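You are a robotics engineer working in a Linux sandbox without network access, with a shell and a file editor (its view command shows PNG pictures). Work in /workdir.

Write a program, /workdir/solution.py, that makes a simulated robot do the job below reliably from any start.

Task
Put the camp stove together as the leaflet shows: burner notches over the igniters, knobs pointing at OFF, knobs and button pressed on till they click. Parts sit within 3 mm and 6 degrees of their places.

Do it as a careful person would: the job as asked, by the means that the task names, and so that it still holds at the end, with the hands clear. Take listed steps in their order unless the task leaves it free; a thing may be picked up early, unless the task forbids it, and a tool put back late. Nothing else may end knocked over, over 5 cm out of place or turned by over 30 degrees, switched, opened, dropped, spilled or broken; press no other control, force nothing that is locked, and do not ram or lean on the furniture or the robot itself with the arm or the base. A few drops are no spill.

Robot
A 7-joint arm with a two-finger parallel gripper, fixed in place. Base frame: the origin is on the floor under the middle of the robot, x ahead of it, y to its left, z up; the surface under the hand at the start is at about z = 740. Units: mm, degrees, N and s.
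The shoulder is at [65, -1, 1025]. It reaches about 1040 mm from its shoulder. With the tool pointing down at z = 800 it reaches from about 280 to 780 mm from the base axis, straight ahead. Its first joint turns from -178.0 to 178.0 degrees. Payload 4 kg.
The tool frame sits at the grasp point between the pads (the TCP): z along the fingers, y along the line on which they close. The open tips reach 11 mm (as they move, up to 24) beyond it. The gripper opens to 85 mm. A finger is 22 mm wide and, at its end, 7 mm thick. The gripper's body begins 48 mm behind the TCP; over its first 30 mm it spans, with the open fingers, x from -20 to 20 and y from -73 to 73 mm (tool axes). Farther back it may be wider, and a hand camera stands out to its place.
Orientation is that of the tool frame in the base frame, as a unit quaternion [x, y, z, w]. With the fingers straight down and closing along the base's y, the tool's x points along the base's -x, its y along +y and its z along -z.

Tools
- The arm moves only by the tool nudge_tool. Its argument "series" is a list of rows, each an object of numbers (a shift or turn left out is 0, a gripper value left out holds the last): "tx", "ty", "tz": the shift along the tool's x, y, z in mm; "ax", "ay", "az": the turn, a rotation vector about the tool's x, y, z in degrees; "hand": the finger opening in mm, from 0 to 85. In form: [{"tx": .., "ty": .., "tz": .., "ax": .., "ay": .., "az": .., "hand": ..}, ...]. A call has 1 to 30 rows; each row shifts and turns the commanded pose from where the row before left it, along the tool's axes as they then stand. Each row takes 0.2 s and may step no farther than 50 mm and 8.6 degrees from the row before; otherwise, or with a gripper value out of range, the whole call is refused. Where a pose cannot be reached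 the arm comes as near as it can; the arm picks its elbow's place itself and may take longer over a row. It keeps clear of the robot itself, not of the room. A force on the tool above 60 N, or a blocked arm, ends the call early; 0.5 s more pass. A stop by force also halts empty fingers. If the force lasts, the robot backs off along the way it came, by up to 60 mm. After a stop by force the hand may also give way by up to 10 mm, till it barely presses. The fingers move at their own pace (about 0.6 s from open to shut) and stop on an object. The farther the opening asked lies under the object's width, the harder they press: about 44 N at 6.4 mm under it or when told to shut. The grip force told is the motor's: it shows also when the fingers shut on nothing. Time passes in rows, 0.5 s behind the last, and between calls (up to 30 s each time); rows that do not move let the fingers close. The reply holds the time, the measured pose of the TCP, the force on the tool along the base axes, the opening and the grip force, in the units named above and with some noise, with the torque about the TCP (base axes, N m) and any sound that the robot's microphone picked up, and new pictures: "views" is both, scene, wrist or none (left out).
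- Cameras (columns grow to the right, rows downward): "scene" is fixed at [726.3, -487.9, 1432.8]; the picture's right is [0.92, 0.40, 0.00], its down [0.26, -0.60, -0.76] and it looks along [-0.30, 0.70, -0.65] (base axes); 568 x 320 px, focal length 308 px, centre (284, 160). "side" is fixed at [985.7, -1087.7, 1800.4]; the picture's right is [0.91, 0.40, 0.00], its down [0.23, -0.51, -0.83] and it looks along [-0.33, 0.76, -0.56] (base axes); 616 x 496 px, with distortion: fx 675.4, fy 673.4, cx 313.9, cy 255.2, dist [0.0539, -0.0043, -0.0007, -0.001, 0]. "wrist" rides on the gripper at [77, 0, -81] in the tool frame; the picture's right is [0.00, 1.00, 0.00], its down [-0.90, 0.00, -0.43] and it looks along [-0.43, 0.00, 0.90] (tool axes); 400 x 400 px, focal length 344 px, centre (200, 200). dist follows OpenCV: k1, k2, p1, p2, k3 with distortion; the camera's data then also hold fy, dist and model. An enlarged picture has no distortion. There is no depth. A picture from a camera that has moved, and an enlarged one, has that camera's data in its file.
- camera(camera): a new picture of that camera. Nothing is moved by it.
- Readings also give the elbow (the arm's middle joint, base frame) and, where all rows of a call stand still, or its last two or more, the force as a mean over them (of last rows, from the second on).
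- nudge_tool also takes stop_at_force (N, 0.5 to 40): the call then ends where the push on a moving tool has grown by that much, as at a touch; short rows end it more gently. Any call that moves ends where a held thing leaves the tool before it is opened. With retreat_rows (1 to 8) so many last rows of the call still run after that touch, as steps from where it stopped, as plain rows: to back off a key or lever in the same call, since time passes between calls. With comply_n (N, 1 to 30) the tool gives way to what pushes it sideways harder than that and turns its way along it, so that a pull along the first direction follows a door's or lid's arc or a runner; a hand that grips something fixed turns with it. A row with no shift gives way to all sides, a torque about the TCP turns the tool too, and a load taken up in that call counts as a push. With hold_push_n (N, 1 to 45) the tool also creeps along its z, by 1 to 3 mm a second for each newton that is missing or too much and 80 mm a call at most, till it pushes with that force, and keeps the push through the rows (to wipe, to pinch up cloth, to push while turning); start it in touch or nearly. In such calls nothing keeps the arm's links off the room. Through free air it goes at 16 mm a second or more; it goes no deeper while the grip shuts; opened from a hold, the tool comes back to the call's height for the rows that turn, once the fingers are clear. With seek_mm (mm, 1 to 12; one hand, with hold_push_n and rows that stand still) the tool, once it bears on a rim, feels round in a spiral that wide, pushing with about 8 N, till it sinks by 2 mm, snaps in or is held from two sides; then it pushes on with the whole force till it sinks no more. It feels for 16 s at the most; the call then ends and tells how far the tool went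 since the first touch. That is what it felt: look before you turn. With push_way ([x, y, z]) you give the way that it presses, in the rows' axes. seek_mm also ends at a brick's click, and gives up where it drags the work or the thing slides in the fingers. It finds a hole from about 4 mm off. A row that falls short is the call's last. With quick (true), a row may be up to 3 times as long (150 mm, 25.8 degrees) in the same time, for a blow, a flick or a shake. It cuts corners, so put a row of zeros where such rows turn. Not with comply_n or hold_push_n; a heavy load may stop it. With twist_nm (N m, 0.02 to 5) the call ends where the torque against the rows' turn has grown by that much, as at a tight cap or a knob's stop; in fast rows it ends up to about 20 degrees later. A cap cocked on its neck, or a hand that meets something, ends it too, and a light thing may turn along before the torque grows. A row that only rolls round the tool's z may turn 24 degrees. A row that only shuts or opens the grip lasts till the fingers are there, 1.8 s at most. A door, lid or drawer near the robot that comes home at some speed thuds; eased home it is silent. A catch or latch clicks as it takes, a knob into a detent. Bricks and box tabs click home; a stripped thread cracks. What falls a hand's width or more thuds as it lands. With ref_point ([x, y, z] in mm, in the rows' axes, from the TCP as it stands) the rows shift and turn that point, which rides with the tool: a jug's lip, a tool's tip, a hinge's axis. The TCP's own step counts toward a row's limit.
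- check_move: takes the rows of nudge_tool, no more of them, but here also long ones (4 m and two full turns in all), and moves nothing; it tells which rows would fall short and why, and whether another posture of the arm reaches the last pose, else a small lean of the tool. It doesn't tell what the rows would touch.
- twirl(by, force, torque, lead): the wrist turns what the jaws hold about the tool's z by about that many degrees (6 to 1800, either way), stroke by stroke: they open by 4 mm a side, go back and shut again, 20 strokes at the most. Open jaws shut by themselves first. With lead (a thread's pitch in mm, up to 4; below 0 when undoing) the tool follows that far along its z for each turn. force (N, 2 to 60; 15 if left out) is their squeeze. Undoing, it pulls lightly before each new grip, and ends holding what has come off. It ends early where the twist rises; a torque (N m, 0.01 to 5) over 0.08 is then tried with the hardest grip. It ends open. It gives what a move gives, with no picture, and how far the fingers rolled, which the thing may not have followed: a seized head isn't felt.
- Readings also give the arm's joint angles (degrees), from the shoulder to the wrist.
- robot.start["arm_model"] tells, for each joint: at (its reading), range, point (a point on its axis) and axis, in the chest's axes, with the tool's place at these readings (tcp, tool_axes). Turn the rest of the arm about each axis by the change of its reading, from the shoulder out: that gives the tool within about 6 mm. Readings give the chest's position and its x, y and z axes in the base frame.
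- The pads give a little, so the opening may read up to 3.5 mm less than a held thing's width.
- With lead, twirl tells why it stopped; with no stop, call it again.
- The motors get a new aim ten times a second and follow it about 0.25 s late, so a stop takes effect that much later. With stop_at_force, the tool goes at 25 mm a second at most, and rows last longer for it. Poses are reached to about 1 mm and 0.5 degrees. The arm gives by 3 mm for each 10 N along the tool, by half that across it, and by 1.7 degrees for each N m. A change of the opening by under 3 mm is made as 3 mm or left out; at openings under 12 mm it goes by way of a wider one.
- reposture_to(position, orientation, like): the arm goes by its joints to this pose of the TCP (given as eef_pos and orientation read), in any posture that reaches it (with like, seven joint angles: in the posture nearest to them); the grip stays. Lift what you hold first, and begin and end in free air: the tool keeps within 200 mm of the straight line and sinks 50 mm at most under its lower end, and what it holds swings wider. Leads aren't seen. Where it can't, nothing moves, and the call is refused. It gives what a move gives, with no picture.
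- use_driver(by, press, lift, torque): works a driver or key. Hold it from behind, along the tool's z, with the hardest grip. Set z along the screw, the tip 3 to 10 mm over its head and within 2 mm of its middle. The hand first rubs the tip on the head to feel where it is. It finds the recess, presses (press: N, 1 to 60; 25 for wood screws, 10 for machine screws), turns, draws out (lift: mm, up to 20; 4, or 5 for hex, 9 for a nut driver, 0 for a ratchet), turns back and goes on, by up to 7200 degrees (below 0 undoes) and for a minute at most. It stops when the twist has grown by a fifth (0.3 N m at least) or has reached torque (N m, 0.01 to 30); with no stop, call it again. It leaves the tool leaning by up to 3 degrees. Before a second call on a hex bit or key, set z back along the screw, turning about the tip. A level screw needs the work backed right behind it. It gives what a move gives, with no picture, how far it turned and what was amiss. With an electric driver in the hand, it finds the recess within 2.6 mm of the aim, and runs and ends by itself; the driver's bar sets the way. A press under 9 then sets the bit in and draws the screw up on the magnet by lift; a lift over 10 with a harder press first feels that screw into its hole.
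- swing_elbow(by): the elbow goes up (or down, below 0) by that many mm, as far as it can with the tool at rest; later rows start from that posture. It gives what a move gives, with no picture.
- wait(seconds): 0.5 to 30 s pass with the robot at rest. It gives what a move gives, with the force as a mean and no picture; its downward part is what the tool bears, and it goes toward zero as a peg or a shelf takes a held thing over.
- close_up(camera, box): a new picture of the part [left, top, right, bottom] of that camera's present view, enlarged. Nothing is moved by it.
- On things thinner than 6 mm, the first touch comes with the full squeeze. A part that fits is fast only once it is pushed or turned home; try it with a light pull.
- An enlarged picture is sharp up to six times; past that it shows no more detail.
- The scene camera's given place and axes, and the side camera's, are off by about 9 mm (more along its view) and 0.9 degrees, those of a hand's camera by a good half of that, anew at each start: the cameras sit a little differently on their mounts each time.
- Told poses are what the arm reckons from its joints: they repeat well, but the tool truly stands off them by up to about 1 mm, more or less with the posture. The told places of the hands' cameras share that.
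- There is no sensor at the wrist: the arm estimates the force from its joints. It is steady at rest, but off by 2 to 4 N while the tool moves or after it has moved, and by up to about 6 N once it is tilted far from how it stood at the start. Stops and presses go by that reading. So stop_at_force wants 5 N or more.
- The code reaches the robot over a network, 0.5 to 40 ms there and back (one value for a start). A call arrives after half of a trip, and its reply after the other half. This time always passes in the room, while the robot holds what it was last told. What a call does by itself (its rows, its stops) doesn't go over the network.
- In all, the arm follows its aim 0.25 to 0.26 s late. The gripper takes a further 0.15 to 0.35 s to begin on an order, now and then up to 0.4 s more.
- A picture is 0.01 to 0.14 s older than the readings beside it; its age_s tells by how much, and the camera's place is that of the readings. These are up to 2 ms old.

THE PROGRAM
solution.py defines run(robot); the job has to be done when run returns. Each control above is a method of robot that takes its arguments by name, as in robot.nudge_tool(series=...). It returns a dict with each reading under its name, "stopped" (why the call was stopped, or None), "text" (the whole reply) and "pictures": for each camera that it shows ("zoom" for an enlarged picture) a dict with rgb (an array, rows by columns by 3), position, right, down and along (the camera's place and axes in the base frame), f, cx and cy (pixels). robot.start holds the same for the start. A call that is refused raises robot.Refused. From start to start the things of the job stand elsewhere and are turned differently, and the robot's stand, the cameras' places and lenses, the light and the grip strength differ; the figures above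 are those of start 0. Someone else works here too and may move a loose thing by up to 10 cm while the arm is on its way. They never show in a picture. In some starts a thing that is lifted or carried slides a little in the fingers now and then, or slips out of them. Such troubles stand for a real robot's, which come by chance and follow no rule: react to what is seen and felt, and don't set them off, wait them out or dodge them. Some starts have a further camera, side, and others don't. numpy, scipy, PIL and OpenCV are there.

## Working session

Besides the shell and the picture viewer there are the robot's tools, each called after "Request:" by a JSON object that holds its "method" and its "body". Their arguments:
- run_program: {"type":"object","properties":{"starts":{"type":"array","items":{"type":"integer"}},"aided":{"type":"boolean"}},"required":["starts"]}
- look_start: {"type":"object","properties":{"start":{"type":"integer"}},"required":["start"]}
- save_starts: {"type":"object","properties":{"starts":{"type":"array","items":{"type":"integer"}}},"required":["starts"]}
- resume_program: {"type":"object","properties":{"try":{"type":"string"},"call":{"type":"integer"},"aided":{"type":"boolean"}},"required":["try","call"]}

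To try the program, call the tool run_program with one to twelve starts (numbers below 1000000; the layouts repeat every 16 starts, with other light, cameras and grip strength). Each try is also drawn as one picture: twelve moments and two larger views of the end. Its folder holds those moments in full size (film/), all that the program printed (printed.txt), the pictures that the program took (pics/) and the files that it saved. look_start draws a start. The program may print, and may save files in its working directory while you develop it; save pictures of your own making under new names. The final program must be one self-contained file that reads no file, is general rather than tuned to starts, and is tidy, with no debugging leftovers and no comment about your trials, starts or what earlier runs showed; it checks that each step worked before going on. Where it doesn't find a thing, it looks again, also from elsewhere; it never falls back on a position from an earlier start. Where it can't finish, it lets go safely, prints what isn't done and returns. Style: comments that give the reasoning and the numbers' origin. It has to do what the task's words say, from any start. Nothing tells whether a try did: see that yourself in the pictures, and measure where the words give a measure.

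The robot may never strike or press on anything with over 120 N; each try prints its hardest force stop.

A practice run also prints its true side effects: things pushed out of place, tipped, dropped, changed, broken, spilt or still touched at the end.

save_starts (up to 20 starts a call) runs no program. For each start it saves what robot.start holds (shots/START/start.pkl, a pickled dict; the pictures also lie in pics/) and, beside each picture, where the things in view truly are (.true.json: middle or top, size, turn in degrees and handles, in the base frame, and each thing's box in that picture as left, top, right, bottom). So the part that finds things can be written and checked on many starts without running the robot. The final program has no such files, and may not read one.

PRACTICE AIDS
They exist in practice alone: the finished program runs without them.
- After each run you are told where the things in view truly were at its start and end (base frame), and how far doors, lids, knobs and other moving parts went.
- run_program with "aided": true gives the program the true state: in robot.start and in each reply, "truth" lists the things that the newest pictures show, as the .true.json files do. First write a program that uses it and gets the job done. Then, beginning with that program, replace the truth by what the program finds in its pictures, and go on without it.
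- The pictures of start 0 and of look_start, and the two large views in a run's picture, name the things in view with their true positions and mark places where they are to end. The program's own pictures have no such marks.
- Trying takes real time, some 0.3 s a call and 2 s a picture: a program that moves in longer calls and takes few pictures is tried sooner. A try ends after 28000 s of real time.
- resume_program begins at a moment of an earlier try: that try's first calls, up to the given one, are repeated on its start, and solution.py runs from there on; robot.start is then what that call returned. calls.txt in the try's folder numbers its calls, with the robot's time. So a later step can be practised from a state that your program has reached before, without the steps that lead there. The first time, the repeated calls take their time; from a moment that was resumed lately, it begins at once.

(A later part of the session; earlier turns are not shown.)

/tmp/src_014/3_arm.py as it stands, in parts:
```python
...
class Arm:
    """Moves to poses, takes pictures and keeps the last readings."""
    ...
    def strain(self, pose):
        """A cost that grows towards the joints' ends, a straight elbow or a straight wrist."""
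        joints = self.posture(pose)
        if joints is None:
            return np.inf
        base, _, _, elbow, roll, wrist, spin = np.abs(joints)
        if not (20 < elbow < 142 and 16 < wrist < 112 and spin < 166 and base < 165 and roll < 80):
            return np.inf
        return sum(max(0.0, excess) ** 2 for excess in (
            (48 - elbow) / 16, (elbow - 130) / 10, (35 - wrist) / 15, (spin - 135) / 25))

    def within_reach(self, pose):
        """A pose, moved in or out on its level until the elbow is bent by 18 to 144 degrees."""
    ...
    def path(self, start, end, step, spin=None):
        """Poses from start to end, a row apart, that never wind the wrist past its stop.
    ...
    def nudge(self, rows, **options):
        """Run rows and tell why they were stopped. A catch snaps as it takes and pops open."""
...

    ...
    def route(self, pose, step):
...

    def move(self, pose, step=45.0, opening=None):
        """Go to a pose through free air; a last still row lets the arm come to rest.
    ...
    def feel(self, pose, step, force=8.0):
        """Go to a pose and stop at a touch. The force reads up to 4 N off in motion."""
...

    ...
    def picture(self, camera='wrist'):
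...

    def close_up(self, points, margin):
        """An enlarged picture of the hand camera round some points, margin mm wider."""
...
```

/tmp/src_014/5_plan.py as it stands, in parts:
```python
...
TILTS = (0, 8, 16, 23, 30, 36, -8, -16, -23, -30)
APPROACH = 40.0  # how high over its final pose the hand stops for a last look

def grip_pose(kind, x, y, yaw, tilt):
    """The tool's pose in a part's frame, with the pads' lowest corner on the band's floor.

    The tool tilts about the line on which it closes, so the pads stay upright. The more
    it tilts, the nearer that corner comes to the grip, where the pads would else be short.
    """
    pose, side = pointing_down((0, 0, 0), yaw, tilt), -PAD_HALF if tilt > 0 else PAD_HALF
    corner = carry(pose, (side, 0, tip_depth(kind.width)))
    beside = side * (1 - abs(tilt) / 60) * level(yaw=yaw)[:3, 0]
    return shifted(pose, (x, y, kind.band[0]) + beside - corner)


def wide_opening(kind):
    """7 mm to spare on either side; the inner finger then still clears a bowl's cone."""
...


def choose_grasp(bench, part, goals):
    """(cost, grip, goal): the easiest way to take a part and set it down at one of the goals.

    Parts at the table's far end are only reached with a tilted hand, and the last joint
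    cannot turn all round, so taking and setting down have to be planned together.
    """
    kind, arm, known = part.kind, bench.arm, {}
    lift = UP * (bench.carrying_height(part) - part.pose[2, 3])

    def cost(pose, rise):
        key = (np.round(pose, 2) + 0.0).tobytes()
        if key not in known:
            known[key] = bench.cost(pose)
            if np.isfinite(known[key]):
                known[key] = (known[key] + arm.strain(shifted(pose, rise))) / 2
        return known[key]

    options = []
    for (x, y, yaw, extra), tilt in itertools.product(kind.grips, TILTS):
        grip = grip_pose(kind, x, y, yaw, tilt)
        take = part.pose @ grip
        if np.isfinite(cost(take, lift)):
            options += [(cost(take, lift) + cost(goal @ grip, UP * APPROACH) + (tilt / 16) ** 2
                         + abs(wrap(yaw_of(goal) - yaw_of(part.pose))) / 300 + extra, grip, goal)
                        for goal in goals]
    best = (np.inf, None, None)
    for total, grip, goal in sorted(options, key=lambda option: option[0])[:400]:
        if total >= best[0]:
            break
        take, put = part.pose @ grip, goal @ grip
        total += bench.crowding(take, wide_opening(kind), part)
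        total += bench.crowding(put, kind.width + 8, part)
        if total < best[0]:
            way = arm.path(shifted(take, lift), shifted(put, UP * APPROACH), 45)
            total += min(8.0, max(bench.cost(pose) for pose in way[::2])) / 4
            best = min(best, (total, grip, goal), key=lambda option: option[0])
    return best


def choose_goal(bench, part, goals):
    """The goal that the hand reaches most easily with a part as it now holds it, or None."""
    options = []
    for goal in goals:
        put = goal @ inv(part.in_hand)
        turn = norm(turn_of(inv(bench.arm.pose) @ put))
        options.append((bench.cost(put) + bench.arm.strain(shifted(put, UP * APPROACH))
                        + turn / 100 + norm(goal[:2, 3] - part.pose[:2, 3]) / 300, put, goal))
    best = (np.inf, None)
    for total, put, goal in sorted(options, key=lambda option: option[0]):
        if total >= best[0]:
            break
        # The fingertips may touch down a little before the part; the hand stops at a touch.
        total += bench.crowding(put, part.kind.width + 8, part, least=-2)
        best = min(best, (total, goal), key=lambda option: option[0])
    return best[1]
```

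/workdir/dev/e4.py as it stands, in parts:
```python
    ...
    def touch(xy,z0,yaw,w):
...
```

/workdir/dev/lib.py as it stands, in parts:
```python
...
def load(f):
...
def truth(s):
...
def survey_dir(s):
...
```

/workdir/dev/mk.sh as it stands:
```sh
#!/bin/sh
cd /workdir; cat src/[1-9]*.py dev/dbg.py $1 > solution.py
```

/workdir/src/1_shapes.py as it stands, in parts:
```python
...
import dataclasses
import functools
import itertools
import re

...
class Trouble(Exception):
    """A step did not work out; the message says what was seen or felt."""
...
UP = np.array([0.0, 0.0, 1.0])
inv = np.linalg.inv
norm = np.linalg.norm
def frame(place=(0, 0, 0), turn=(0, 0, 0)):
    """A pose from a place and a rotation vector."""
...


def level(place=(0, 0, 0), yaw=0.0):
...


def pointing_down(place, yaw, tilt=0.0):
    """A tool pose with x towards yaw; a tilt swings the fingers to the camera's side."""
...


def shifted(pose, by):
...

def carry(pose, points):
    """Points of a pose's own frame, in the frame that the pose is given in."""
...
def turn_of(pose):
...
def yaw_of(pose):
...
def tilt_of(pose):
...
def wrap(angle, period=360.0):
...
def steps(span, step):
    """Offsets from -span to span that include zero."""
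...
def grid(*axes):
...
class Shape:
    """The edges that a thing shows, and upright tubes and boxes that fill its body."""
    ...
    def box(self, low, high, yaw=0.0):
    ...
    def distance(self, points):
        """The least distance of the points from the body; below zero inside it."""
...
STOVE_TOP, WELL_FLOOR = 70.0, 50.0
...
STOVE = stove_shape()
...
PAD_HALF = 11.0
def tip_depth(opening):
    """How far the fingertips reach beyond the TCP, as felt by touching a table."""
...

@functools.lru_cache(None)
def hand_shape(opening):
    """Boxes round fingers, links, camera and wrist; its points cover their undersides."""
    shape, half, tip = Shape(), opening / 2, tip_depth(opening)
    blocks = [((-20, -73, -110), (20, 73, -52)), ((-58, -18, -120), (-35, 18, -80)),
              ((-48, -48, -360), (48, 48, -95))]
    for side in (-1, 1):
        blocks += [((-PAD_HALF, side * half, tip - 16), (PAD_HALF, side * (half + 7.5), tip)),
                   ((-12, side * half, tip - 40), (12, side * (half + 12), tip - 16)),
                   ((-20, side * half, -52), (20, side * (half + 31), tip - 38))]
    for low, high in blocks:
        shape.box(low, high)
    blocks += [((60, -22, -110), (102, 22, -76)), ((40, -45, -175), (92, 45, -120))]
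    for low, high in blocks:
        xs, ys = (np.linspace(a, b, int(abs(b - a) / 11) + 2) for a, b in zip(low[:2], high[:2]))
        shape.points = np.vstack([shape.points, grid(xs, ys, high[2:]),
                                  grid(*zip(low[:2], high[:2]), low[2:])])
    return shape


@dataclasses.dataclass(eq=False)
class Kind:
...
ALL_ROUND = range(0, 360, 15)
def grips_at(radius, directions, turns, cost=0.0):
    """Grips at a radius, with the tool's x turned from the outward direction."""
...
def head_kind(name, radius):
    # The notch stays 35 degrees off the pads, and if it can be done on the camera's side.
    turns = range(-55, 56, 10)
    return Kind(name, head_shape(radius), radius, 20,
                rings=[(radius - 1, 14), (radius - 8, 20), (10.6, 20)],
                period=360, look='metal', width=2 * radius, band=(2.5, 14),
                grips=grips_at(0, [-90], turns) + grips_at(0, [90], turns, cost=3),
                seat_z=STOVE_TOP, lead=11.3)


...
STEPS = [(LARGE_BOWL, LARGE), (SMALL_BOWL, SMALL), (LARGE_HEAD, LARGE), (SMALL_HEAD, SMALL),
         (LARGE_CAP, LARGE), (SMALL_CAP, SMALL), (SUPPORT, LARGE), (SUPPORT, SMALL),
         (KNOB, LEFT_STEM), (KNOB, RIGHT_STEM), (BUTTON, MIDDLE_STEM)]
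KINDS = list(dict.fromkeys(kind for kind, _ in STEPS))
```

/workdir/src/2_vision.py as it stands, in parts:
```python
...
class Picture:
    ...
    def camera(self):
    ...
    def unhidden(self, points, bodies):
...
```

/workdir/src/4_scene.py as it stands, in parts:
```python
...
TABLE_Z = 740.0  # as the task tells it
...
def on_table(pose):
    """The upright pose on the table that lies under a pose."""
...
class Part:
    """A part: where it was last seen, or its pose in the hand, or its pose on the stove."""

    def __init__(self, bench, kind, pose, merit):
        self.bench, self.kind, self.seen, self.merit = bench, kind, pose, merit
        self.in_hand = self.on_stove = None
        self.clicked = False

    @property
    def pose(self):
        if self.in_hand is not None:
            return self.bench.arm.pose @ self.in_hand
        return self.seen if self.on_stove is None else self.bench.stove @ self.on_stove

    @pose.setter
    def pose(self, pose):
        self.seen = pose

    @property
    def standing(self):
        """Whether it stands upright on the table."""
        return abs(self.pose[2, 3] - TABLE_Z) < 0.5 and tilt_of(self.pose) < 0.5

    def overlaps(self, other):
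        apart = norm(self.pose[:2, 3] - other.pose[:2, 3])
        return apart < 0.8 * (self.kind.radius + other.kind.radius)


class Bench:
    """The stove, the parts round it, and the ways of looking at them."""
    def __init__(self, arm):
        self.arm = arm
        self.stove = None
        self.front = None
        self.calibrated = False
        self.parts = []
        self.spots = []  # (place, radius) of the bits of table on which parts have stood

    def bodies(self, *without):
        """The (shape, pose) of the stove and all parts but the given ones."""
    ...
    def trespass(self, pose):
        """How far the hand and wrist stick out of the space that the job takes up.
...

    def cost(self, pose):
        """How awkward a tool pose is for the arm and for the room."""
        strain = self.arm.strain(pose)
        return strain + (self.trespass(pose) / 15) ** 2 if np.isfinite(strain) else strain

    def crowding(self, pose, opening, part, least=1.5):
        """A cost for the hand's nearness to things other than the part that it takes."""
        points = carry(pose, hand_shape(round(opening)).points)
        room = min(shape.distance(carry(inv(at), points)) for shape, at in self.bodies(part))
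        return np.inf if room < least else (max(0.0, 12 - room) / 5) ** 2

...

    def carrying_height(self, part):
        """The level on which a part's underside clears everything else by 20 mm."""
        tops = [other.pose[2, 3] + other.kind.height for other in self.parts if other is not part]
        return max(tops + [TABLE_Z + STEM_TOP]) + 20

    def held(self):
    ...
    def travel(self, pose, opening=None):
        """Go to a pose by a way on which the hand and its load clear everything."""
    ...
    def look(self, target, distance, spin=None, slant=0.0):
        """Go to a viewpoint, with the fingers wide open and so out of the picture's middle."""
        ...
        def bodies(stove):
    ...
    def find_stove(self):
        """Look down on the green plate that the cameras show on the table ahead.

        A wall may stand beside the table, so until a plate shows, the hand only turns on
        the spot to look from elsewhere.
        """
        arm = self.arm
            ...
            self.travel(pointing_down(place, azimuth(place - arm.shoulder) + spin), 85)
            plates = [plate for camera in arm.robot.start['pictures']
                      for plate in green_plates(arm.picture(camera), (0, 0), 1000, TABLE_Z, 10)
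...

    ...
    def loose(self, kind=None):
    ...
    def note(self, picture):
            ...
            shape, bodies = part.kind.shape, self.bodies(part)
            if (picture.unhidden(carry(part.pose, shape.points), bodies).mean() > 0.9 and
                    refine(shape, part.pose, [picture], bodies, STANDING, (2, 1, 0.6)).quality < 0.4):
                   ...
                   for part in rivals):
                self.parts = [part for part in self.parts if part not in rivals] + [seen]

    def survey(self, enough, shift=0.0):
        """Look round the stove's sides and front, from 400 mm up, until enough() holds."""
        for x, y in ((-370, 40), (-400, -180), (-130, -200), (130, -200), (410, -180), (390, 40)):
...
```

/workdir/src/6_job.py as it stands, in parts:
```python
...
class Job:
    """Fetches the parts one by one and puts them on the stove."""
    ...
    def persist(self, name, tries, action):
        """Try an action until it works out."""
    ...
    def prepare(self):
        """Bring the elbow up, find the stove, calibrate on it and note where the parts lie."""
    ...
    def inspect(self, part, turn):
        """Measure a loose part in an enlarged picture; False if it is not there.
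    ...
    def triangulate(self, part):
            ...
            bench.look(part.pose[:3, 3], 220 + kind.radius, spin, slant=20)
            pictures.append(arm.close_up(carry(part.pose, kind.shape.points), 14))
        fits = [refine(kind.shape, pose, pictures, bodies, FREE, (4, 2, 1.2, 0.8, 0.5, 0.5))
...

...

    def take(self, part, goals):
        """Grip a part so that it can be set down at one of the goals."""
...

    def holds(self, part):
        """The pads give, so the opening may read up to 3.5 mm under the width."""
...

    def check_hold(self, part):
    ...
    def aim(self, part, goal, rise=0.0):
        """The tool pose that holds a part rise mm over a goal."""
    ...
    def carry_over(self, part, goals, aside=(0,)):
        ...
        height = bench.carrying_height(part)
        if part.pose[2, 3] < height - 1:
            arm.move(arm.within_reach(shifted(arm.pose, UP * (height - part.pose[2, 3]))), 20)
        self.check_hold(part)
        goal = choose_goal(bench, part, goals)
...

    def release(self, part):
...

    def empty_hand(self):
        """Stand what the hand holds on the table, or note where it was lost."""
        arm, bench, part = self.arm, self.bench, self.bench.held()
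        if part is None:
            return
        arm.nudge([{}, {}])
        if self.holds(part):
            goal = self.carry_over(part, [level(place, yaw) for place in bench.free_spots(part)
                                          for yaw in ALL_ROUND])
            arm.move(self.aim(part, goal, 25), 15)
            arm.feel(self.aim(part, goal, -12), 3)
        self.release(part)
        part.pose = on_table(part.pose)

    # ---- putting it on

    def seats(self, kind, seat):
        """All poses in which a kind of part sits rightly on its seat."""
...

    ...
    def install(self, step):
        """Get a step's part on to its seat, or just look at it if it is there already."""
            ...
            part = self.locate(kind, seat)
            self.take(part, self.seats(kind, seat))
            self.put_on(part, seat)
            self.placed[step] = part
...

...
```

```bash
cd /workdir && python - <<'EOF'
p='src/1_shapes.py'; s=open(p).read()
a=s.index('@functools.lru_cache(None)\ndef hand_shape'); b=s.index('@dataclasses.dataclass(eq=False)')
s=s[:a]+'''@functools.lru_cache(None)
def hand_shape(opening):
    """Boxes round fingers, links, camera and wrist; its points cover their faces."""
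    shape, half, tip = Shape(), opening / 2, tip_depth(opening)
    blocks = [((-20, -73, -110), (20, 73, -52)), ((-58, -18, -120), (-35, 18, -80)),
              ((-48, -48, -360), (48, 48, -95))]
    for side in (-1, 1):
        blocks += [((-PAD_HALF, side * half, tip - 16), (PAD_HALF, side * (half + 7.5), tip)),
                   ((-12, side * half, tip - 40), (12, side * (half + 12), tip - 16)),
                   ((-20, side * half, -52), (20, side * (half + 31), tip - 38))]
    for low, high in blocks:
        shape.box(low, high)
    blocks += [((60, -22, -110), (102, 22, -76)), ((40, -45, -175), (92, 45, -120))]
    for low, high in blocks:
        apart = 6 + (tip - high[2]) / 6  # closest near the fingertips
        points = grid(*(np.linspace(a, b, int(abs(b - a) / apart) + 2) for a, b in zip(low, high)))
        shape.points = np.vstack([shape.points, points[((points == low) | (points == high)).any(1)]])
    return shape


'''+s[b:]
s=s.replace('''    # The notch stays 35 degrees off the pads, and if it can be done on the camera's side.
    turns = range(-55, 56, 10)
''','''    # If it can be done, the notch stays 35 degrees off the pads and on the camera's side.
    turns = range(-55, 56, 10)
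    grips = (grips_at(0, [-90], turns) + grips_at(0, [90], turns, cost=3)
             + grips_at(0, [0, 180], range(-25, 26, 10), cost=12))
''')
s=s.replace('''                grips=grips_at(0, [-90], turns) + grips_at(0, [90], turns, cost=3),
                seat_z=STOVE_TOP, lead=11.3)''','''                grips=grips, seat_z=STOVE_TOP, lead=11.3)''')
open(p,'w').write(s)

p='src/3_arm.py'; s=open(p).read()
s=s.replace("and base < 165 and roll < 80):","and base < 165 and roll < 100):")
open(p,'w').write(s)

p='src/4_scene.py'; s=open(p).read()
s=s.replace("        self.spots = []  # (place, radius) of the bits of table on which parts have stood\n","        self.footprints = []  # points round the parts that have stood on the table\n")
a=s.index('    def crowding(self'); b=s.index('    def carrying_height(')
s=s[:a]+'''    def room(self, points, part):
        """The least distance of some points from all bodies but a part's."""
        return min(shape.distance(carry(inv(at), points)) for shape, at in self.bodies(part))

    def crowding(self, pose, opening, part=None, least=1.5):
        """A cost for the hand's nearness to things other than the part that it takes."""
        points = carry(pose, hand_shape(round(opening)).points)
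        room = self.room(points, part)
        if room < least or points[:, 2].min() < TABLE_Z + 1:
            return np.inf
        return (max(0.0, 12 - room) / 5) ** 2

    def free_spots(self, part):
        """(room, place) of the emptiest spots between the places where parts have stood."""
        outline = cv2.convexHull(np.float32(self.footprints))
        radius, spots = part.kind.radius, []
        for place in carry(self.front, grid(steps(520, 30), range(-330, 61, 30), [0])):
            if cv2.pointPolygonTest(outline, place[:2].tolist(), True) > max(radius, 35):
                spots.append((self.room([place + 5 * UP, place + 20 * UP], part) - radius, place))
        return sorted((spot for spot in spots if spot[0] > 8), key=lambda spot: -spot[0])

'''+s[b:]
s=s.replace('''        tops = [other.pose[2, 3] + other.kind.height for other in self.parts if other is not part]
''','''        tops = [other.points[:, 2].max() for other in self.parts if other is not part]
''')
s=s.replace('''    @property
    def standing(self):''','''    @property
    def points(self):
        return carry(self.pose, self.kind.shape.points)

    @property
    def standing(self):''')
s=s.replace('''                self.parts = [part for part in self.parts if part not in rivals] + [seen]
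''','''                self.parts = [part for part in self.parts if part not in rivals] + [seen]
                if seen.merit > 0.65:
                    self.footprints += seen.points[::5, :2].tolist()
''')
open(p,'w').write(s)

p='src/5_plan.py'; s=open(p).read()
s=s.replace('''    """(cost, grip, goal): the easiest way to take a part and set it down at one of the goals.
''','''    """The easiest grip with which a part is taken and set down at a goal, or None.
''')
s=s.replace('''    best = (np.inf, None, None)
    for total, grip, goal''','''    best = (np.inf, None)
    for total, grip, goal''')
s=s.replace('''            best = min(best, (total, grip, goal), key=lambda option: option[0])
    return best
''','''            best = min(best, (total, grip), key=lambda option: option[0])
    return best[1]
''')
s+='''

def hand_tilt(pose):
    """The tilt of pointing_down that a tool pose has."""
    return np.degrees(np.arctan2(pose[2, 0], -pose[2, 2]))


def choose_pinch(bench, part):
    """A grip for a part that lies anyhow, which lets the hand turn it far towards upright.

    The hand turns it about the line on which the fingers close. Near the table the camera
    and the wrist let it tilt from about -35 to 55 degrees, so one turn may not be enough.
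    """
    kind, options = part.kind, []
    for (x, y, yaw, extra), lean in itertools.product(kind.grips, range(-180, 180, 6)):
        take = part.pose @ pointing_down((x, y, np.mean(kind.band)), yaw, lean)
        tilt = hand_tilt(take)
        if abs(take[2, 1]) > 0.5 or not -45 < tilt < 65:
            continue
        spot = frame((0.15 * tilt, 0, 5 - tip_depth(kind.width)))  # near the pads' lowest corner
        left = max(0, -30 - lean, lean - 50)
        options += [(left / 6 + (tilt / 30) ** 2 + 10 * abs(take[2, 1]) + extra / 4 + rise / 2,
                     shifted(take @ spot, UP * rise)) for rise in (0, 2, 4)]
    take = cheapest(options, lambda take: bench.cost(take) + bench.arm.strain(
        shifted(take, UP * APPROACH)), lambda take: bench.crowding(take, wide_opening(kind)))
    return None if take is None else inv(part.pose) @ take


def choose_rest(bench, part):
    """The tool pose that stands a held part on a free spot, as nearly upright as it can be."""
    kind, options = part.kind, []
    lean, spots = hand_tilt(inv(part.in_hand)), bench.free_spots(part)
    for tilt in [lean] + list(range(-50, 81, 5)):
        pose = pointing_down((0, 0, 0), 0, tilt)
        points = carry(pose @ part.in_hand, kind.shape.points)
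        # Where the hand reaches lower than the part, the part has to fall the last bit.
        bottom = points[:, 2].min()
        fall = max(0.0, bottom + 2 - carry(pose, hand_shape(round(kind.width)).points)[:, 2].min())
        pose = shifted(pose, (*-points[:, :2].mean(0), fall - bottom))
        if fall < 20:
            options += [(abs(lean - tilt) / 6 + fall / 4 + max(0, 60 - room) / 15,
                         level(place, yaw) @ pose) for room, place in spots[:40] for yaw in ALL_ROUND]
    return cheapest(options, lambda put: bench.cost(put) + bench.arm.strain(
        shifted(put, UP * 200)), lambda put: bench.crowding(put, kind.width + 8, part))
'''
s=s.replace('''def grip_pose(''','''def cheapest(options, *costs):
    """Of some (cost, thing), the cheapest thing after more costs are added; None if none will do.

    The costs are slow to work out, so each is added only while a thing can still win.
    """
    queue = [(cost, 0, index) for index, (cost, _) in enumerate(options) if np.isfinite(cost)]
    heapq.heapify(queue)
    while queue:
        total, added, index = heapq.heappop(queue)
        if added == len(costs):
            return options[index][1]
        total += costs[added](options[index][1])
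        if np.isfinite(total):
            heapq.heappush(queue, (total, added + 1, index))
    return None


def grip_pose(''',1)
open(p,'w').write(s)
p='src/1_shapes.py'; s=open(p).read()
s=s.replace("import functools\n","import functools\nimport heapq\n")
open(p,'w').write(s)
EOF
sed -n 1,200p src/5_plan.py | head -5; cat dev/plan.py
```

```text
# ------------------------------------------------------------------ choosing a grasp

TILTS = (0, 8, 16, 23, 30, 36, -8, -16, -23, -30)
import sys; sys.path.insert(0,'/workdir/dev')
from lib import *
import pickle
def bench_of(s):
    st=pickle.load(open(f'/workdir/shots/{s}/start.pkl','rb'))
    class R: start=st
    a=Arm(R); b=Bench(a); cal=np.load(survey_dir(s)+'/cal.npz'); b.stove=cal['stove']; b.front=cal['front']
    for t in truth(s):
        for k in KINDS:
            if t['name'].replace('stove ','')==k.name: b.parts.append(Part(b,k,level((*t['centre'][:2],740),t['yaw']),1))
    return b
if __name__=='__main__':
  for s in range(16):
    b=bench_of(s); out=[]; t0=time.time()
    for kind,seat in STEPS:
        home=carry(b.stove,(*seat,0))
        part=min(b.loose(kind),key=lambda p:norm(p.pose[:3,3]-home))
        goals=[b.stove@level((*seat,kind.seat_z),y) for y in range(0,360,kind.period or 15)]
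        c,g,goal=choose_grasp(b,part,goals)
        out.append('   --   ' if g is None else '%4.1f/%3d'%(c,np.degrees(np.arcsin(g[2,0]))))
        part.on_stove=level((*seat,kind.seat_z))
    print('%2d'%s,' '.join(out),round(time.time()-t0,1),flush=True)
```

```bash
cd /workdir && python - <<'EOF'
p='src/5_plan.py'; s=open(p).read()
a=s.index('def choose_grasp('); b=s.index('def hand_tilt(')
s=s[:a]+'''def choose_grasp(bench, part, goals):
    """The easiest grip with which a part is taken and set down at a goal, or None.

    Parts at the table's far end are only reached with a tilted hand, and the last joint
    cannot turn all round, so taking and setting down have to be planned together.
    """
    kind, arm, options = part.kind, bench.arm, []
    lift = UP * (bench.carrying_height(part) - part.pose[2, 3])
    for (x, y, yaw, extra), tilt in itertools.product(kind.grips, TILTS):
        grip = grip_pose(kind, x, y, yaw, tilt)
        options += [((tilt / 16) ** 2 + abs(wrap(yaw_of(goal) - yaw_of(part.pose))) / 300 + extra,
                     (part.pose @ grip, goal @ grip)) for goal in goals]

    def way_cost(ends):
        way = arm.path(shifted(ends[0], lift), shifted(ends[1], UP * APPROACH), 45)
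        return min(8.0, max(bench.cost(pose) for pose in way[::2])) / 4

    ends = cheapest(options,
                    at_end(0, lambda take: bench.cost(take, lift[2])),
                    at_end(1, lambda put: bench.cost(put, APPROACH)),
                    at_end(0, lambda take: bench.crowding(take, wide_opening(kind), part)),
                    at_end(1, lambda put: bench.crowding(put, kind.width + 8, part)), way_cost)
    return None if ends is None else inv(part.pose) @ ends[0]


def choose_goal(bench, part, goals):
    """The goal that the hand reaches most easily with a part as it now holds it, or None."""
    puts = [goal @ inv(part.in_hand) for goal in goals]
    # The fingertips may touch down a little before the part; the hand stops at a touch.
    put = cheapest([(norm(turn_of(inv(bench.arm.pose) @ put)) / 100, put) for put in puts],
                   lambda put: 2 * bench.cost(put, APPROACH),
                   lambda put: bench.crowding(put, part.kind.width + 8, part, least=-2))
    return None if put is None else put @ part.in_hand


'''+s[b:]
s=s.replace('''def grip_pose(''','''def at_end(which, cost):
    """A cost of one of two poses, worked out once for each pose however often it comes up."""
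    known = {}

    def remembered(ends):
        key = (np.round(ends[which], 2) + 0.0).tobytes()
        if key not in known:
            known[key] = cost(ends[which])
        return known[key]

    return remembered


def grip_pose(''',1)
s=s.replace('''    take = cheapest(options, lambda take: bench.cost(take) + bench.arm.strain(
        shifted(take, UP * APPROACH)), lambda take: bench.crowding(take, wide_opening(kind)))
''','''    take = cheapest(options, lambda take: bench.cost(take, 150),
                    lambda take: bench.crowding(take, wide_opening(kind)))
''')
s=s.replace('''    return cheapest(options, lambda put: bench.cost(put) + bench.arm.strain(
        shifted(put, UP * 200)), lambda put: bench.crowding(put, kind.width + 8, part))
''','''    return cheapest(options, lambda put: bench.cost(put, 150),
                    lambda put: bench.crowding(put, kind.width + 8, part))
''')
open(p,'w').write(s)

p='src/4_scene.py'; s=open(p).read()
a=s.index('    def cost(self, pose'); b=s.index('    def room(self')
s=s[:a]+'''    def cost(self, pose, rise=0.0):
        """How awkward a tool pose is for the room and for the arm, there and rise mm higher."""
        strain = self.arm.strain(pose)
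        if rise and np.isfinite(strain):
            strain = (strain + self.arm.strain(shifted(pose, UP * rise))) / 2
        return strain + (self.trespass(pose) / 15) ** 2 if np.isfinite(strain) else strain

'''+s[b:]
open(p,'w').write(s)

p='src/6_job.py'; s=open(p).read()
a=s.index('    def take(self, part, goals)'); b=s.index('    def holds(self')
s=s[:a]+'''    def take(self, part, grip):
        """Close the fingers on a part, with the tool at a pose in the part's frame."""
        arm, bench, kind = self.arm, self.bench, part.kind
        if grip is None:
            raise Trouble('the hand could not get at it')
        planned = part.pose @ grip
        back = UP - planned[2, 1] * planned[:3, 1]  # upwards, between the planes of the pads
        bench.travel(shifted(planned, back * APPROACH), wide_opening(kind))
        # Someone may have moved it while the hand was on its way.
        there = self.inspect(part, min(6.0, kind.period))
        target = part.pose @ grip
        if not there or norm(target[:3, 3] - planned[:3, 3]) > 6:
            raise Trouble('it was no longer where it had been seen')
        arm.move(shifted(target, back * (kind.height + 8)), 15)
        if arm.feel(target, 4):
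            raise Trouble('the fingers met something on their way down')
        arm.grip(0)
        part.in_hand = inv(arm.pose) @ part.pose
        self.check_hold(part)

'''+s[b:]
a=s.index('    def empty_hand(self'); b=s.index('    # ---- putting it on')
s=s[:a]+'''    def empty_hand(self):
        """Stand what the hand holds on the table, or note where it was lost."""
        arm, bench, part = self.arm, self.bench, self.bench.held()
        if part is None:
            return
        arm.nudge([{}, {}])
        if self.holds(part):
            put = choose_rest(bench, part)
            if put is None:
                raise Trouble('there was no free spot to set it down on')
            bench.travel(shifted(put, UP * 25))
            arm.feel(shifted(put, UP * -8), 3)
        self.release(part)
        part.pose = on_table(part.pose)

'''+s[b:]
s=s.replace('''            self.take(part, self.seats(kind, seat))
''','''            upright = tilt_of(part.pose) < 20
            grip = choose_grasp(self.bench, part, self.seats(kind, seat)) if upright else None
            if grip is None:
                self.take(part, choose_pinch(self.bench, part))
                raise Trouble('it has to be stood on a free spot first')
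            self.take(part, grip)
''')
s=s.replace('''        if part.pose[2, 3] < height - 1:
            arm.move(arm.within_reach(shifted(arm.pose, UP * (height - part.pose[2, 3]))), 20)
''','''        rise = height - part.points[:, 2].min()
        if rise > 2:
            arm.move(arm.within_reach(shifted(arm.pose, UP * rise)), 20)
''')
s=s.replace("carry(part.pose, shape.points)","part.points").replace("carry(part.pose, kind.shape.points)","part.points")
open(p,'w').write(s)
p='src/4_scene.py'; s=open(p).read()
s=s.replace("picture.unhidden(carry(part.pose, shape.points), bodies)","picture.unhidden(part.points, bodies)")
open(p,'w').write(s)
EOF
cat > dev/plan.py <<'EOF'
import sys; sys.path.insert(0,'/workdir/dev')
from lib import *
import pickle
def bench_of(s):
    st=pickle.load(open(f'/workdir/shots/{s}/start.pkl','rb'))
    class R: start=st
    a=Arm(R); b=Bench(a); cal=np.load(survey_dir(s)+'/cal.npz'); b.stove=cal['stove']; b.front=cal['front']
    for t in truth(s):
        for k in KINDS:
            if t['name'].replace('stove ','')==k.name:
                b.parts.append(Part(b,k,level((*t['centre'][:2],740),t['yaw']),1)); b.footprints+=b.parts[-1].points[::5,:2].tolist()
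    return b
if __name__=='__main__':
  print(len(hand_shape(40).points))
  for s in range(16):
    b=bench_of(s); out=[]; t0=time.time()
    for kind,seat in STEPS:
        home=carry(b.stove,(*seat,0))
        part=min(b.loose(kind),key=lambda p:norm(p.pose[:3,3]-home))
        goals=[b.stove@level((*seat,kind.seat_z),y) for y in range(0,360,kind.period or 15)]
        g=choose_grasp(b,part,goals)
        out.append('   --   ' if g is None else '%4.1f/%3d'%(b.cost(part.pose@g),np.degrees(np.arcsin(g[2,0]))))
        part.on_stove=level((*seat,kind.seat_z))
    print('%2d'%s,' '.join(out),round(time.time()-t0,1),flush=True)
EOF
python dev/plan.py
cat > dev/plan2.py <<'EOF'
import sys; sys.path.insert(0,'/workdir/dev')
from plan import *
rng=np.random.default_rng(0)
for s in range(0,16,3):
  for tau in (180,90):
    b=bench_of(s); out=[]; t0=time.time()
    for kind,seat in STEPS:
        home=carry(b.stove,(*seat,0))
        part=min(b.loose(kind),key=lambda p:norm(p.pose[:3,3]-home))
        was=part.pose
        R=level(yaw=rng.uniform(0,360))@frame(turn=(0,tau if kind.radius<40 or tau==180 else 30,0))@level(yaw=rng.uniform(0,360))
        pts=carry(R,kind.shape.points)
        part.pose=shifted(R,was[:3,3]-[*pts[:,:2].mean(0),pts[:,2].min()])
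        g=choose_pinch(b,part)
        if g is None: out.append('    --     ')
        else:
            tk=hand_tilt(part.pose@g); part.in_hand=inv(g)
            put=choose_rest(b,part)
            out.append('%3d>  --   '%tk if put is None else '%3d>%3d:%3d'%(tk,hand_tilt(put),tilt_of(put@part.in_hand)))
        part.in_hand=None
        part.on_stove=level((*seat,kind.seat_z))
    print('%2d'%s,tau,' | '.join(out),round(time.time()-t0,1),flush=True)
EOF
python dev/plan2.py
```

```text
774
 0  0.0/  0  0.0/  0  0.1/  0  0.7/ -8  0.0/ -8  0.0/ -8  0.0/  8  0.0/  8  0.0/  0  0.0/  0  0.0/-23 10.6
 1  0.0/  0  0.0/  0  0.1/  0  2.7/ -7  0.0/ -8  0.0/ -8  0.0/  8  0.0/  0  0.0/  0  0.0/  0  0.0/ -8 9.8
 2  0.0/  0  0.0/  0  0.0/  0  0.1/ -8  0.0/ -8  0.0/ -8  0.0/ 16  0.0/ -8  0.0/  0  0.0/  0  0.0/ -8 10.2
 3  0.0/  0  0.0/  0  0.2/  0  0.0/  0  0.0/  8  0.2/  0  0.0/-16  0.0/  8  0.0/  0  0.0/  0  0.2/-16 9.6
 4  0.0/  0  0.0/  8  0.0/ -8  0.0/-16  0.0/  8  0.0/ 15  0.0/ 16  0.0/ 23  0.0/ -7  0.0/  8  0.3/ 16 6.9
 5  0.0/  0  0.0/  0  0.5/  0  0.8/  8  0.4/ -8  0.5/ -8  0.0/  0  0.0/  0  0.0/  0  0.0/  0  0.0/  0 9.2
 6  0.0/  0  0.0/  0  0.0/ -8  0.1/  0  0.0/  8  0.0/  0  0.0/  8  0.0/ 23  0.0/  0  0.0/ -8  0.0/  8 10.2
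 7  0.0/  0  0.0/  0  0.0/ -8  0.0/ -8  0.0/ -8  0.5/ -8  0.0/ 16  0.0/ 16  0.0/  0  0.0/  0  0.1/ 23 9.3
 8  0.0/  0  0.0/  0  0.0/  0  0.1/  0  0.0/  8  0.0/  7  0.0/ 23  0.2/ 16  0.0/ 16  0.3/ 16  0.0/ 16 7.7
 9  0.0/  0  0.0/  0  0.0/ -8  0.7/ -8  0.0/  8  0.0/ 29  0.0/ 16  0.0/ 29  0.0/  0  0.0/  0  0.0/  0 7.3
10  0.0/  0  0.0/  0  0.0/ -8  0.0/  0  0.0/ -8  0.0/ -8  0.0/  8  0.0/ 16  0.0/  0  0.0/  0  0.1/ 23 9.8
11  0.0/  0  0.0/  0  0.0/ -8  0.5/ -8  0.0/ 16  0.0/  8  0.6/ 29  0.0/  8  0.0/  7  0.0/  0  0.0/ -8 6.8
12  0.0/  0  0.0/  0  0.0/  0  0.1/  0  0.0/ -8  0.0/  8  0.4/ 16  0.0/  8  0.0/  0  0.0/  0  0.0/ -7 9.0
13  0.0/  0  0.0/  0  0.0/ -8  0.0/  0  0.5/  8  0.0/  8  0.0/ 23  0.0/ 16  0.0/  8  0.0/  0  0.3/ 23 6.8
14  0.0/  0  0.0/  0  0.0/  0  0.2/  8  0.0/ -8  0.1/ -7  0.0/  8  0.0/  8  0.0/  0  0.0/  0  0.0/ -8 9.8
15  0.0/  0  0.0/  0  0.0/ -8  0.0/-16  0.0/ 16  0.0/ 16  0.2/ 16  0.3/ 23  0.0/  0  0.0/  8  0.0/ 16 6.5
 0 180     --      |     --      | -42> 70: 67 | -42> 65: 73 | -42> 70: 68 | -42> 65: 73 |  29>-50:100 | -29> 80: 70 | -42> 65: 73 | -42> 65: 72 | -42> 65: 72 25.5
 0 90  29>  0:  0 |  29>  0:  0 | -18> 59: 12 | -30> 59:  0 | -18> 59: 11 | -18> 65:  6 |  -3> 24:  0 |   5>-23:  0 | -12> 65: 13 | -18> 65:  7 | -42> 48:  0 16.4
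 3 180     --      |     --      | -42> 65: 72 | -42> 65: 72 | -42> 65: 72 | -42> 65: 72 |  48>-50: 82 |  29>-50:100 | -42> 65: 72 | -42> 65: 73 | -42> 65: 72 25.2
 3 90  53> 48:  0 |  29>  0:  0 | -24> 59:  5 | -36> 54:  0 | -36> 54:  0 | -23> 65:  1 |  15> 42:  0 |  -1>-24:  0 | -42> 48:  0 | -12> 65: 12 |   0> 65: 25 17.2
 6 180     --      |     --      | -42> 65: 73 | -42> 65: 72 | -42> 65: 72 | -42> 65: 72 | -29> 80: 70 |  42>-50: 88 | -42> 65: 72 | -42> 65: 72 | -42> 45: 92 31.5
 6 90 -29>  0:  0 | -29>  0:  0 | -42> 48:  0 | -24> 59:  5 | -42> 29: 18 |   6> 65: 31 |   5> 17:  0 |  20> 42:  0 | -18> 65:  7 |   6> 65: 31 | -42> 48:  0 19.6
 9 180     --      |     --      | -42> 70: 68 | -42> 65: 72 | -42> 70: 68 | -42> 65: 73 | -29> 80: 70 | -30> 80: 70 | -42> 65: 72 | -42> 65: 73 | -42> 65: 73 20.8
 9 90  44>  --    |  44> 66:  0 | -30> 59:  0 | -36> 54:  0 | -41> 29: 18 |     --      |  24> 53:  0 |  27> 48:  0 |   0> 65: 25 |   0> 65: 25 | -12> 65: 12 14.0
12 180     --      |     --      | -42> 70: 68 | -42> 65: 72 | -42> 70: 68 | -42> 65: 72 | -29> 80: 70 |  29>-50:100 | -42> 65: 72 | -42> 65: 72 | -42> 65: 73 23.6
12 90  29>  0:  0 |  29>  0:  0 | -36> 54:  0 | -18> 65:  6 | -18> 55: 16 |   0>-50: 40 |  24> 54:  0 |  29> 54:  0 | -23> 65:  1 | -12> 65: 13 |   0>-45: 45 21.1
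15 180     --      |     --      | -42> 70: 68 | -42> 65: 73 | -42> 70: 68 | -42> 65: 72 | -29> 80: 70 | -36> 80: 63 | -42> 65: 73 | -42> 65: 72 | -42> 65: 72 24.7
15 90 -29>  0:  0 |  52> 48:  0 | -18> 59: 12 | -18> 65:  6 | -42> 29: 18 |  -5> 65: 19 |   8> 17:  0 |  58> 66:  0 |  17>-45: 27 | -36> 54:  0 |   0> 65: 25 18.5
```

```bash
cd /workdir && cat > dev/drops.py <<'EOF'
import pickle
_names = {id(k.shape): k.name for k in KINDS}; _names[id(STOVE)] = 'stove'
def _pack(pic):
    return dict(png=cv2.imencode('.png', pic.rgb)[1], told=pic.told, mount=pic.mount, focal=pic.focal, middle=pic.middle, opening=pic.opening_)
def _truth(job):
    out = []
    for cam in job.arm.robot.start['pictures']:
        r = job.arm.robot.camera(camera=cam)
        out += r.get('truth', [])
    return out
def drop(job, part, seat, mode, rng):
    """Take a part and let it fall. Returns the place under the hand."""
    arm, bench, kind = job.arm, job.bench, part.kind
    if mode == 'flip':
        opts = [(e, part.pose @ grip_pose(kind, x, y, yaw, t)) for x, y, yaw, e in kind.grips for t in (-30,)]
        take = cheapest(opts, lambda t: bench.cost(t, 150), lambda t: bench.crowding(t, wide_opening(kind), part))
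        if take is None: mode = 'path'
        else:
            job.take(part, inv(part.pose) @ take)
            opts = []
            for tilt in (rng.choice([60, 75, 85, 85]),):
                pose = pointing_down((0, 0, 0), 0, tilt)
                pts = carry(pose @ part.in_hand, kind.shape.points)
                low = min(pts[:, 2].min() - 10, carry(pose, hand_shape(40).points)[:, 2].min() - 12)
                pose = shifted(pose, (*-pts[:, :2].mean(0), -low))
                opts += [(max(0, 60 - room) / 15 + rng.random(), level(place, yaw) @ pose) for room, place in bench.free_spots(part)[:40] for yaw in ALL_ROUND]
            put = cheapest(opts, lambda p: bench.cost(p, 150), lambda p: bench.crowding(p, kind.width + 8, part, 6))
            if put is None: mode = 'here'
            else:
                bench.travel(put)
                arm.grip(min(85, kind.width + 20))
    if mode == 'path':
        job.take(part, choose_grasp(bench, part, job.seats(kind, seat)))
    if mode in ('path', 'here'):
        height = bench.carrying_height(part)
        arm.move(arm.within_reach(shifted(arm.pose, UP * (height - part.pose[2, 3]))), 20)
        goal = choose_goal(bench, part, job.seats(kind, seat))
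        rows = arm.route(job.aim(part, goal, height - goal[2, 3]), 35) if goal is not None else [{}]
        k = int(len(rows) * rng.uniform(0.1, 0.85))
        rows[k]['hand'] = float(kind.width + 14)
        arm.nudge(rows[:k + 5] + [{}])
    return mode

def run(robot):
    job = Job(robot); arm, bench = job.arm, job.bench
    rng = np.random.default_rng(int(robot.start['pictures']['scene']['rgb'].sum()) % 100000)
    job.prepare()
    steps_ = list(STEPS)
    if rng.random() < 0.6:
        for step in steps_[:2]: job.persist('x', 3, lambda: job.install(step))
        steps_ = steps_[2:]
    else:
        steps_ = steps_[2:] + steps_[:2]
    steps_.sort(key=lambda s: s[0].radius > 40)
    for n, (kind, seat) in enumerate(steps_):
        try:
            home = carry(bench.stove, (*seat, 0))
            part = min([p for p in bench.loose(kind) if not getattr(p, 'dropped', 0)], key=lambda p: norm(p.pose[:3, 3] - home))
            bench.look(part.pose[:3, 3], 330)
            if not job.inspect(part, kind.period / 2): continue
            others = [p.pose[:3, 3] for p in bench.parts if p is not part and p.kind is kind]
            mode = drop(job, part, seat, 'flip' if rng.random() < 0.55 else 'path', rng)
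            place = part.pose[:3, 3].copy()
            part.in_hand = None; bench.parts.remove(part)
            arm.move(arm.within_reach(shifted(arm.pose, UP * 40)), 20)
            bench.look((*place[:2], TABLE_Z), 400)
            wide = arm.picture()
            T = [t for t in _truth(job) if t['name'].replace('stove ', '') == kind.name and all(norm(np.array(t['centre'][:2]) - o[:2]) > 12 for o in others)]
            if not T: print(kind.name, mode, 'not in view'); continue
            centre = np.array(T[0]['centre'])
            print(n, kind.name, mode, (centre - place)[:2].round(), 'z', centre[2] - 740, T[0].get('size'))
            if norm(centre[:2]) > 950 or centre[2] < 700: continue
            pics = []
            for spin, slant in ((None, 0), (-70, 25), (70, 25)):
                bench.look(centre, 230 + kind.radius, spin, slant)
                pics.append(arm.close_up(centre[None], kind.radius + 22))
            pickle.dump(dict(kind=kind.name, mode=mode, place=place, centre=centre, size=T[0].get('size'), wide=_pack(wide), pics=[_pack(p) for p in pics], front=bench.front,
                             bodies=[(_names[id(b)], q) for b, q in bench.bodies()]), open(f'drop_{n:02d}.pkl', 'wb'))
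            ghost = Part(bench, kind, level(centre - UP * kind.height / 2), 1); ghost.dropped = True
            bench.parts.append(ghost)
        except (Trouble, robot.Refused) as e:
            print(n, kind.name, 'trouble', e)
            if bench.held(): p = bench.held(); job.release(p); p.dropped = True; p.pose = on_table(p.pose)
EOF
sh dev/mk.sh dev/drops.py
```

```text
(no output)
```

Request:
{"method": "run_program", "body": {"starts": [0,5,10,14], "aided": true}}

```text
start 0: the program ran to its end; ended at 546 s after 324 calls; force stops 0; side effects: none; picture: runs/021_start0/film.png
truly, at the start (base frame, mm): camp stove middle [468.0, 401.0, 782.0], turned -43.0 degrees; large drip bowl middle [-22.0, 587.0, 753.0], turned -127.0 degrees; large burner head middle [122.0, 431.0, 750.0], turned 39.0 degrees; large flame cap middle [181.0, 358.0, 746.0], turned -8.0 degrees; pan support middle [276.0, 686.0, 761.0], turned 38.0 degrees; small drip bowl middle [629.0, -50.0, 753.0], turned -90.0 degrees; small burner head middle [343.0, 195.0, 750.0], turned -105.0 degrees; small flame cap middle [461.0, 94.0, 746.0], turned -56.0 degrees; pan support middle [746.0, 202.0, 761.0], turned -33.0 degrees; stove knob middle [193.0, 547.0, 754.0], turned -177.0 degrees; stove knob middle [596.0, 88.0, 754.0], turned -132.0 degrees; igniter button middle [831.0, 45.0, 749.0], turned 158.0 degrees
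truly, at the end (base frame, mm): camp stove middle [468.0, 401.0, 782.0], turned -43.0 degrees; large drip bowl middle [803.0, 180.0, 753.0], turned -33.0 degrees; large burner head middle [54.0, 479.0, 750.0], turned 117.0 degrees; large flame cap middle [283.0, 417.0, 816.0], turned -7.0 degrees; pan support middle [281.0, 690.0, 761.0], turned 36.0 degrees; small drip bowl middle [615.0, 50.0, 753.0], turned -90.0 degrees; small burner head middle [454.0, 278.0, 821.0], turned -75.0 degrees; small flame cap middle [461.0, 91.0, 746.0], turned -125.0 degrees; pan support middle [671.0, 264.0, 794.0], turned -43.0 degrees; stove knob middle [189.0, 358.0, 753.0], turned 155.0 degrees; stove knob middle [563.0, 131.0, 754.0], turned -117.0 degrees; igniter button middle [135.0, 623.0, 749.0], turned 54.0 degrees; press leaflet middle [849.0, 439.0, 873.0], turned 135.0 degrees
0 large burner head flip [-58. -15.] z 10.0 [57.0, 58.0, 20.0]
1 small burner head path [-108.  -71.] z 81.0 [44.0, 44.0, 20.0]
2 large flame cap path [-99. -57.] z 76.0 [59.0, 59.0, 11.0]
3 small flame cap flip [ 16. -33.] z 6.0 [45.0, 45.0, 11.0]
4 knob flip [-30.  21.] z 13.0 [37.0, 37.0, 27.0]
5 knob path [ 30. -39.] z 14.0 [37.0, 37.0, 27.0]
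6 igniter button flip [ 28. -22.] z 9.0 [20.0, 20.0, 18.0]
7 pan support trouble a move was stopped: stopped in row 4: the held thing left the tool; the commanded pose is now the measured one
8 pan support path [110. -86.] z 54.0 [177.0, 177.0, 41.0]
9 large drip bowl flip [49. 79.] z 13.0 [134.0, 134.0, 27.0]
10 small drip bowl path [  26. -133.] z 13.0 [115.0, 115.0, 27.0]

start 5: the program ran to its end; ended at 591 s after 332 calls; force stops 0; side effects: none; picture: runs/021_start5/film.png
truly, at the start (base frame, mm): camp stove middle [542.0, -53.0, 782.0], turned -89.0 degrees; large drip bowl middle [412.0, 435.0, 753.0], turned 3.0 degrees; large burner head middle [368.0, 231.0, 750.0], turned -106.0 degrees; large flame cap middle [343.0, 64.0, 746.0], turned 100.0 degrees; pan support middle [628.0, 293.0, 761.0], turned -109.0 degrees; small drip bowl middle [355.0, -496.0, 753.0], turned -115.0 degrees; small burner head middle [340.0, -151.0, 750.0], turned -30.0 degrees; small flame cap middle [334.0, -65.0, 746.0], turned 19.0 degrees; pan support middle [616.0, -430.0, 761.0], turned -83.0 degrees; stove knob middle [474.0, 223.0, 754.0], turned -51.0 degrees; stove knob middle [452.0, -345.0, 754.0], turned -127.0 degrees; igniter button middle [489.0, -490.0, 749.0], turned -177.0 degrees
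truly, at the end (base frame, mm): camp stove middle [542.0, -53.0, 782.0], turned -89.0 degrees; large drip bowl middle [568.0, 51.0, 807.0], turned 3.0 degrees; large burner head middle [317.0, -447.0, 750.0], turned 32.0 degrees; large flame cap middle [399.0, 59.0, 816.0], turned 98.0 degrees; pan support middle [561.0, 386.0, 760.0], turned 24.0 degrees; small drip bowl middle [571.0, -155.0, 807.0], turned -114.0 degrees; small burner head middle [342.0, -151.0, 750.0], turned -35.0 degrees; small flame cap middle [409.0, 428.0, 763.0], turned -135.0 degrees; pan support middle [588.0, -295.0, 794.0], turned -89.0 degrees; stove knob middle [394.0, -297.0, 754.0], turned -68.0 degrees; stove knob middle [445.0, -385.0, 759.0], turned 30.0 degrees; igniter button middle [420.0, -505.0, 750.0], turned 80.0 degrees; press leaflet middle [861.0, -290.0, 873.0], turned 90.0 degrees
0 large burner head flip [-54.  -3.] z 10.0 [57.0, 58.0, 20.0]
1 small burner head trouble the rows must be a list of 1 to 30 entries
2 large flame cap path [-135.    6.] z 76.0 [59.0, 59.0, 11.0]
3 small flame cap flip [ 5. -3.] z 23.0 [45.0, 45.0, 11.0]
4 knob flip [27. 20.] z 14.0 [37.0, 37.0, 27.0]
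5 knob flip [-14.  -4.] z 19.0 [37.0, 37.0, 27.0]
6 igniter button flip [-7. -1.] z 10.0 [20.0, 20.0, 18.0]
7 pan support flip [-50. 121.] z 20.0 [177.0, 177.0, 41.0]
8 pan support path [  19. -139.] z 54.0 [177.0, 177.0, 41.0]

start 10: the program ran to its end; ended at 538 s after 329 calls; force stops 0; side effects: none; picture: runs/021_start10/film.png
truly, at the start (base frame, mm): camp stove middle [547.0, 345.0, 782.0], turned -43.0 degrees; large drip bowl middle [40.0, 511.0, 753.0], turned 5.0 degrees; large burner head middle [138.0, 344.0, 750.0], turned 93.0 degrees; large flame cap middle [214.0, 440.0, 746.0], turned -15.0 degrees; pan support middle [293.0, 676.0, 761.0], turned -57.0 degrees; small drip bowl middle [675.0, -106.0, 753.0], turned -32.0 degrees; small burner head middle [549.0, 7.0, 750.0], turned -115.0 degrees; small flame cap middle [460.0, 141.0, 746.0], turned 35.0 degrees; pan support middle [826.0, 125.0, 761.0], turned -40.0 degrees; stove knob middle [204.0, 554.0, 754.0], turned -16.0 degrees; stove knob middle [711.0, 41.0, 754.0], turned -104.0 degrees; igniter button middle [851.0, -80.0, 749.0], turned 83.0 degrees
truly, at the end (base frame, mm): camp stove middle [547.0, 345.0, 782.0], turned -43.0 degrees; large drip bowl middle [879.0, 176.0, 753.0], turned 100.0 degrees; large burner head middle [231.0, 316.0, 750.0], turned 0.0 degrees; large flame cap middle [486.0, 31.0, 745.0], turned -10.0 degrees; pan support middle [398.0, 540.0, 794.0], turned -43.0 degrees; small drip bowl middle [707.0, 10.0, 753.0], turned -86.0 degrees; small burner head middle [532.0, -7.0, 750.0], turned 147.0 degrees; small flame cap middle [437.0, 129.0, 763.0], turned -163.0 degrees; pan support middle [683.0, 253.0,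 822.0], turned -42.0 degrees; stove knob middle [614.0, 7.0, 753.0], turned -120.0 degrees; stove knob middle [617.0, 133.0, 824.0], turned -68.0 degrees; igniter button middle [623.0, 103.0, 750.0], turned 142.0 degrees; press leaflet middle [885.0, 404.0, 873.0], turned 135.0 degrees
0 large burner head flip [-21.  42.] z 10.0 [57.0, 58.0, 20.0]
1 small burner head flip [  0. -39.] z 10.0 [44.0, 44.0, 20.0]
2 large flame cap flip [ -0. -36.] z 5.0 [59.0, 59.0, 11.0]
3 small flame cap flip [18. -1.] z 23.0 [45.0, 45.0, 11.0]
4 knob flip [ -7. -27.] z 13.0 [37.0, 37.0, 27.0]
5 knob path [ 67. -64.] z 84.0 [37.0, 37.0, 27.0]
6 igniter button here [  88. -106.] z 10.0 [20.0, 20.0, 18.0]
7 pan support path [-93. 106.] z 54.0 [177.0, 177.0, 41.0]
8 pan support path [ 42. -41.] z 82.0 [177.0, 177.0, 41.0]
9 large drip bowl flip [44. 89.] z 13.0 [134.0, 134.0, 27.0]
10 small drip bowl path [  53. -117.] z 13.0 [115.0, 115.0, 27.0]

start 14: the program ran to its end; ended at 549 s after 320 calls; force stops 0; side effects: none; picture: runs/021_start14/film.png
truly, at the start (base frame, mm): camp stove middle [422.0, 410.0, 782.0], turned -39.0 degrees; large drip bowl middle [-45.0, 635.0, 753.0], turned -97.0 degrees; large burner head middle [106.0, 510.0, 750.0], turned -75.0 degrees; large flame cap middle [149.0, 361.0, 746.0], turned -93.0 degrees; pan support middle [216.0, 743.0, 761.0], turned -65.0 degrees; small drip bowl middle [555.0, -36.0, 753.0], turned 130.0 degrees; small burner head middle [379.0, 163.0, 750.0], turned -54.0 degrees; small flame cap middle [280.0, 244.0, 746.0], turned -75.0 degrees; pan support middle [750.0, 213.0, 761.0], turned 23.0 degrees; stove knob middle [167.0, 568.0, 754.0], turned 31.0 degrees; stove knob middle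 [608.0, 112.0, 754.0], turned -105.0 degrees; igniter button middle [717.0, -55.0, 749.0], turned -1.0 degrees
truly, at the end (base frame, mm): camp stove middle [422.0, 410.0, 782.0], turned -39.0 degrees; large drip bowl middle [359.0, 496.0, 807.0], turned -92.0 degrees; large burner head middle [17.0, 552.0, 750.0], turned -72.0 degrees; large flame cap middle [159.0, 359.0, 745.0], turned 3.0 degrees; pan support middle [243.0, 702.0, 761.0], turned -61.0 degrees; small drip bowl middle [519.0, 366.0, 807.0], turned 137.0 degrees; small burner head middle [500.0, 341.0, 827.0], turned -39.0 degrees; small flame cap middle [698.0, 27.0, 745.0], turned -105.0 degrees; pan support middle [646.0, 213.0, 760.0], turned 35.0 degrees; stove knob middle [656.0, 15.0, 753.0], turned -10.0 degrees; stove knob middle [589.0, 83.0, 753.0], turned -107.0 degrees; igniter button middle [441.0, 113.0, 749.0], turned 27.0 degrees; press leaflet middle [814.0, 475.0, 873.0], turned 135.0 degrees
0 large burner head trouble it was no longer where it had been seen
1 small burner head path [-17. -25.] z 87.0 [44.0, 44.0, 20.0]
2 large flame cap path [-148. -104.] z 5.0 [59.0, 59.0, 11.0]
3 small flame cap flip [-14. -28.] z 5.0 [45.0, 45.0, 11.0]
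4 knob flip [110.  13.] z 13.0 [37.0, 37.0, 27.0]
5 knob flip [-12. -32.] z 13.0 [37.0, 37.0, 27.0]
6 igniter button flip [-7. 38.] z 9.0 [20.0, 20.0, 18.0]
7 pan support path [-52.  95.] z 21.0 [177.0, 177.0, 41.0]
8 pan support flip [-86.  33.] z 20.0 [177.0, 177.0, 41.0]
```

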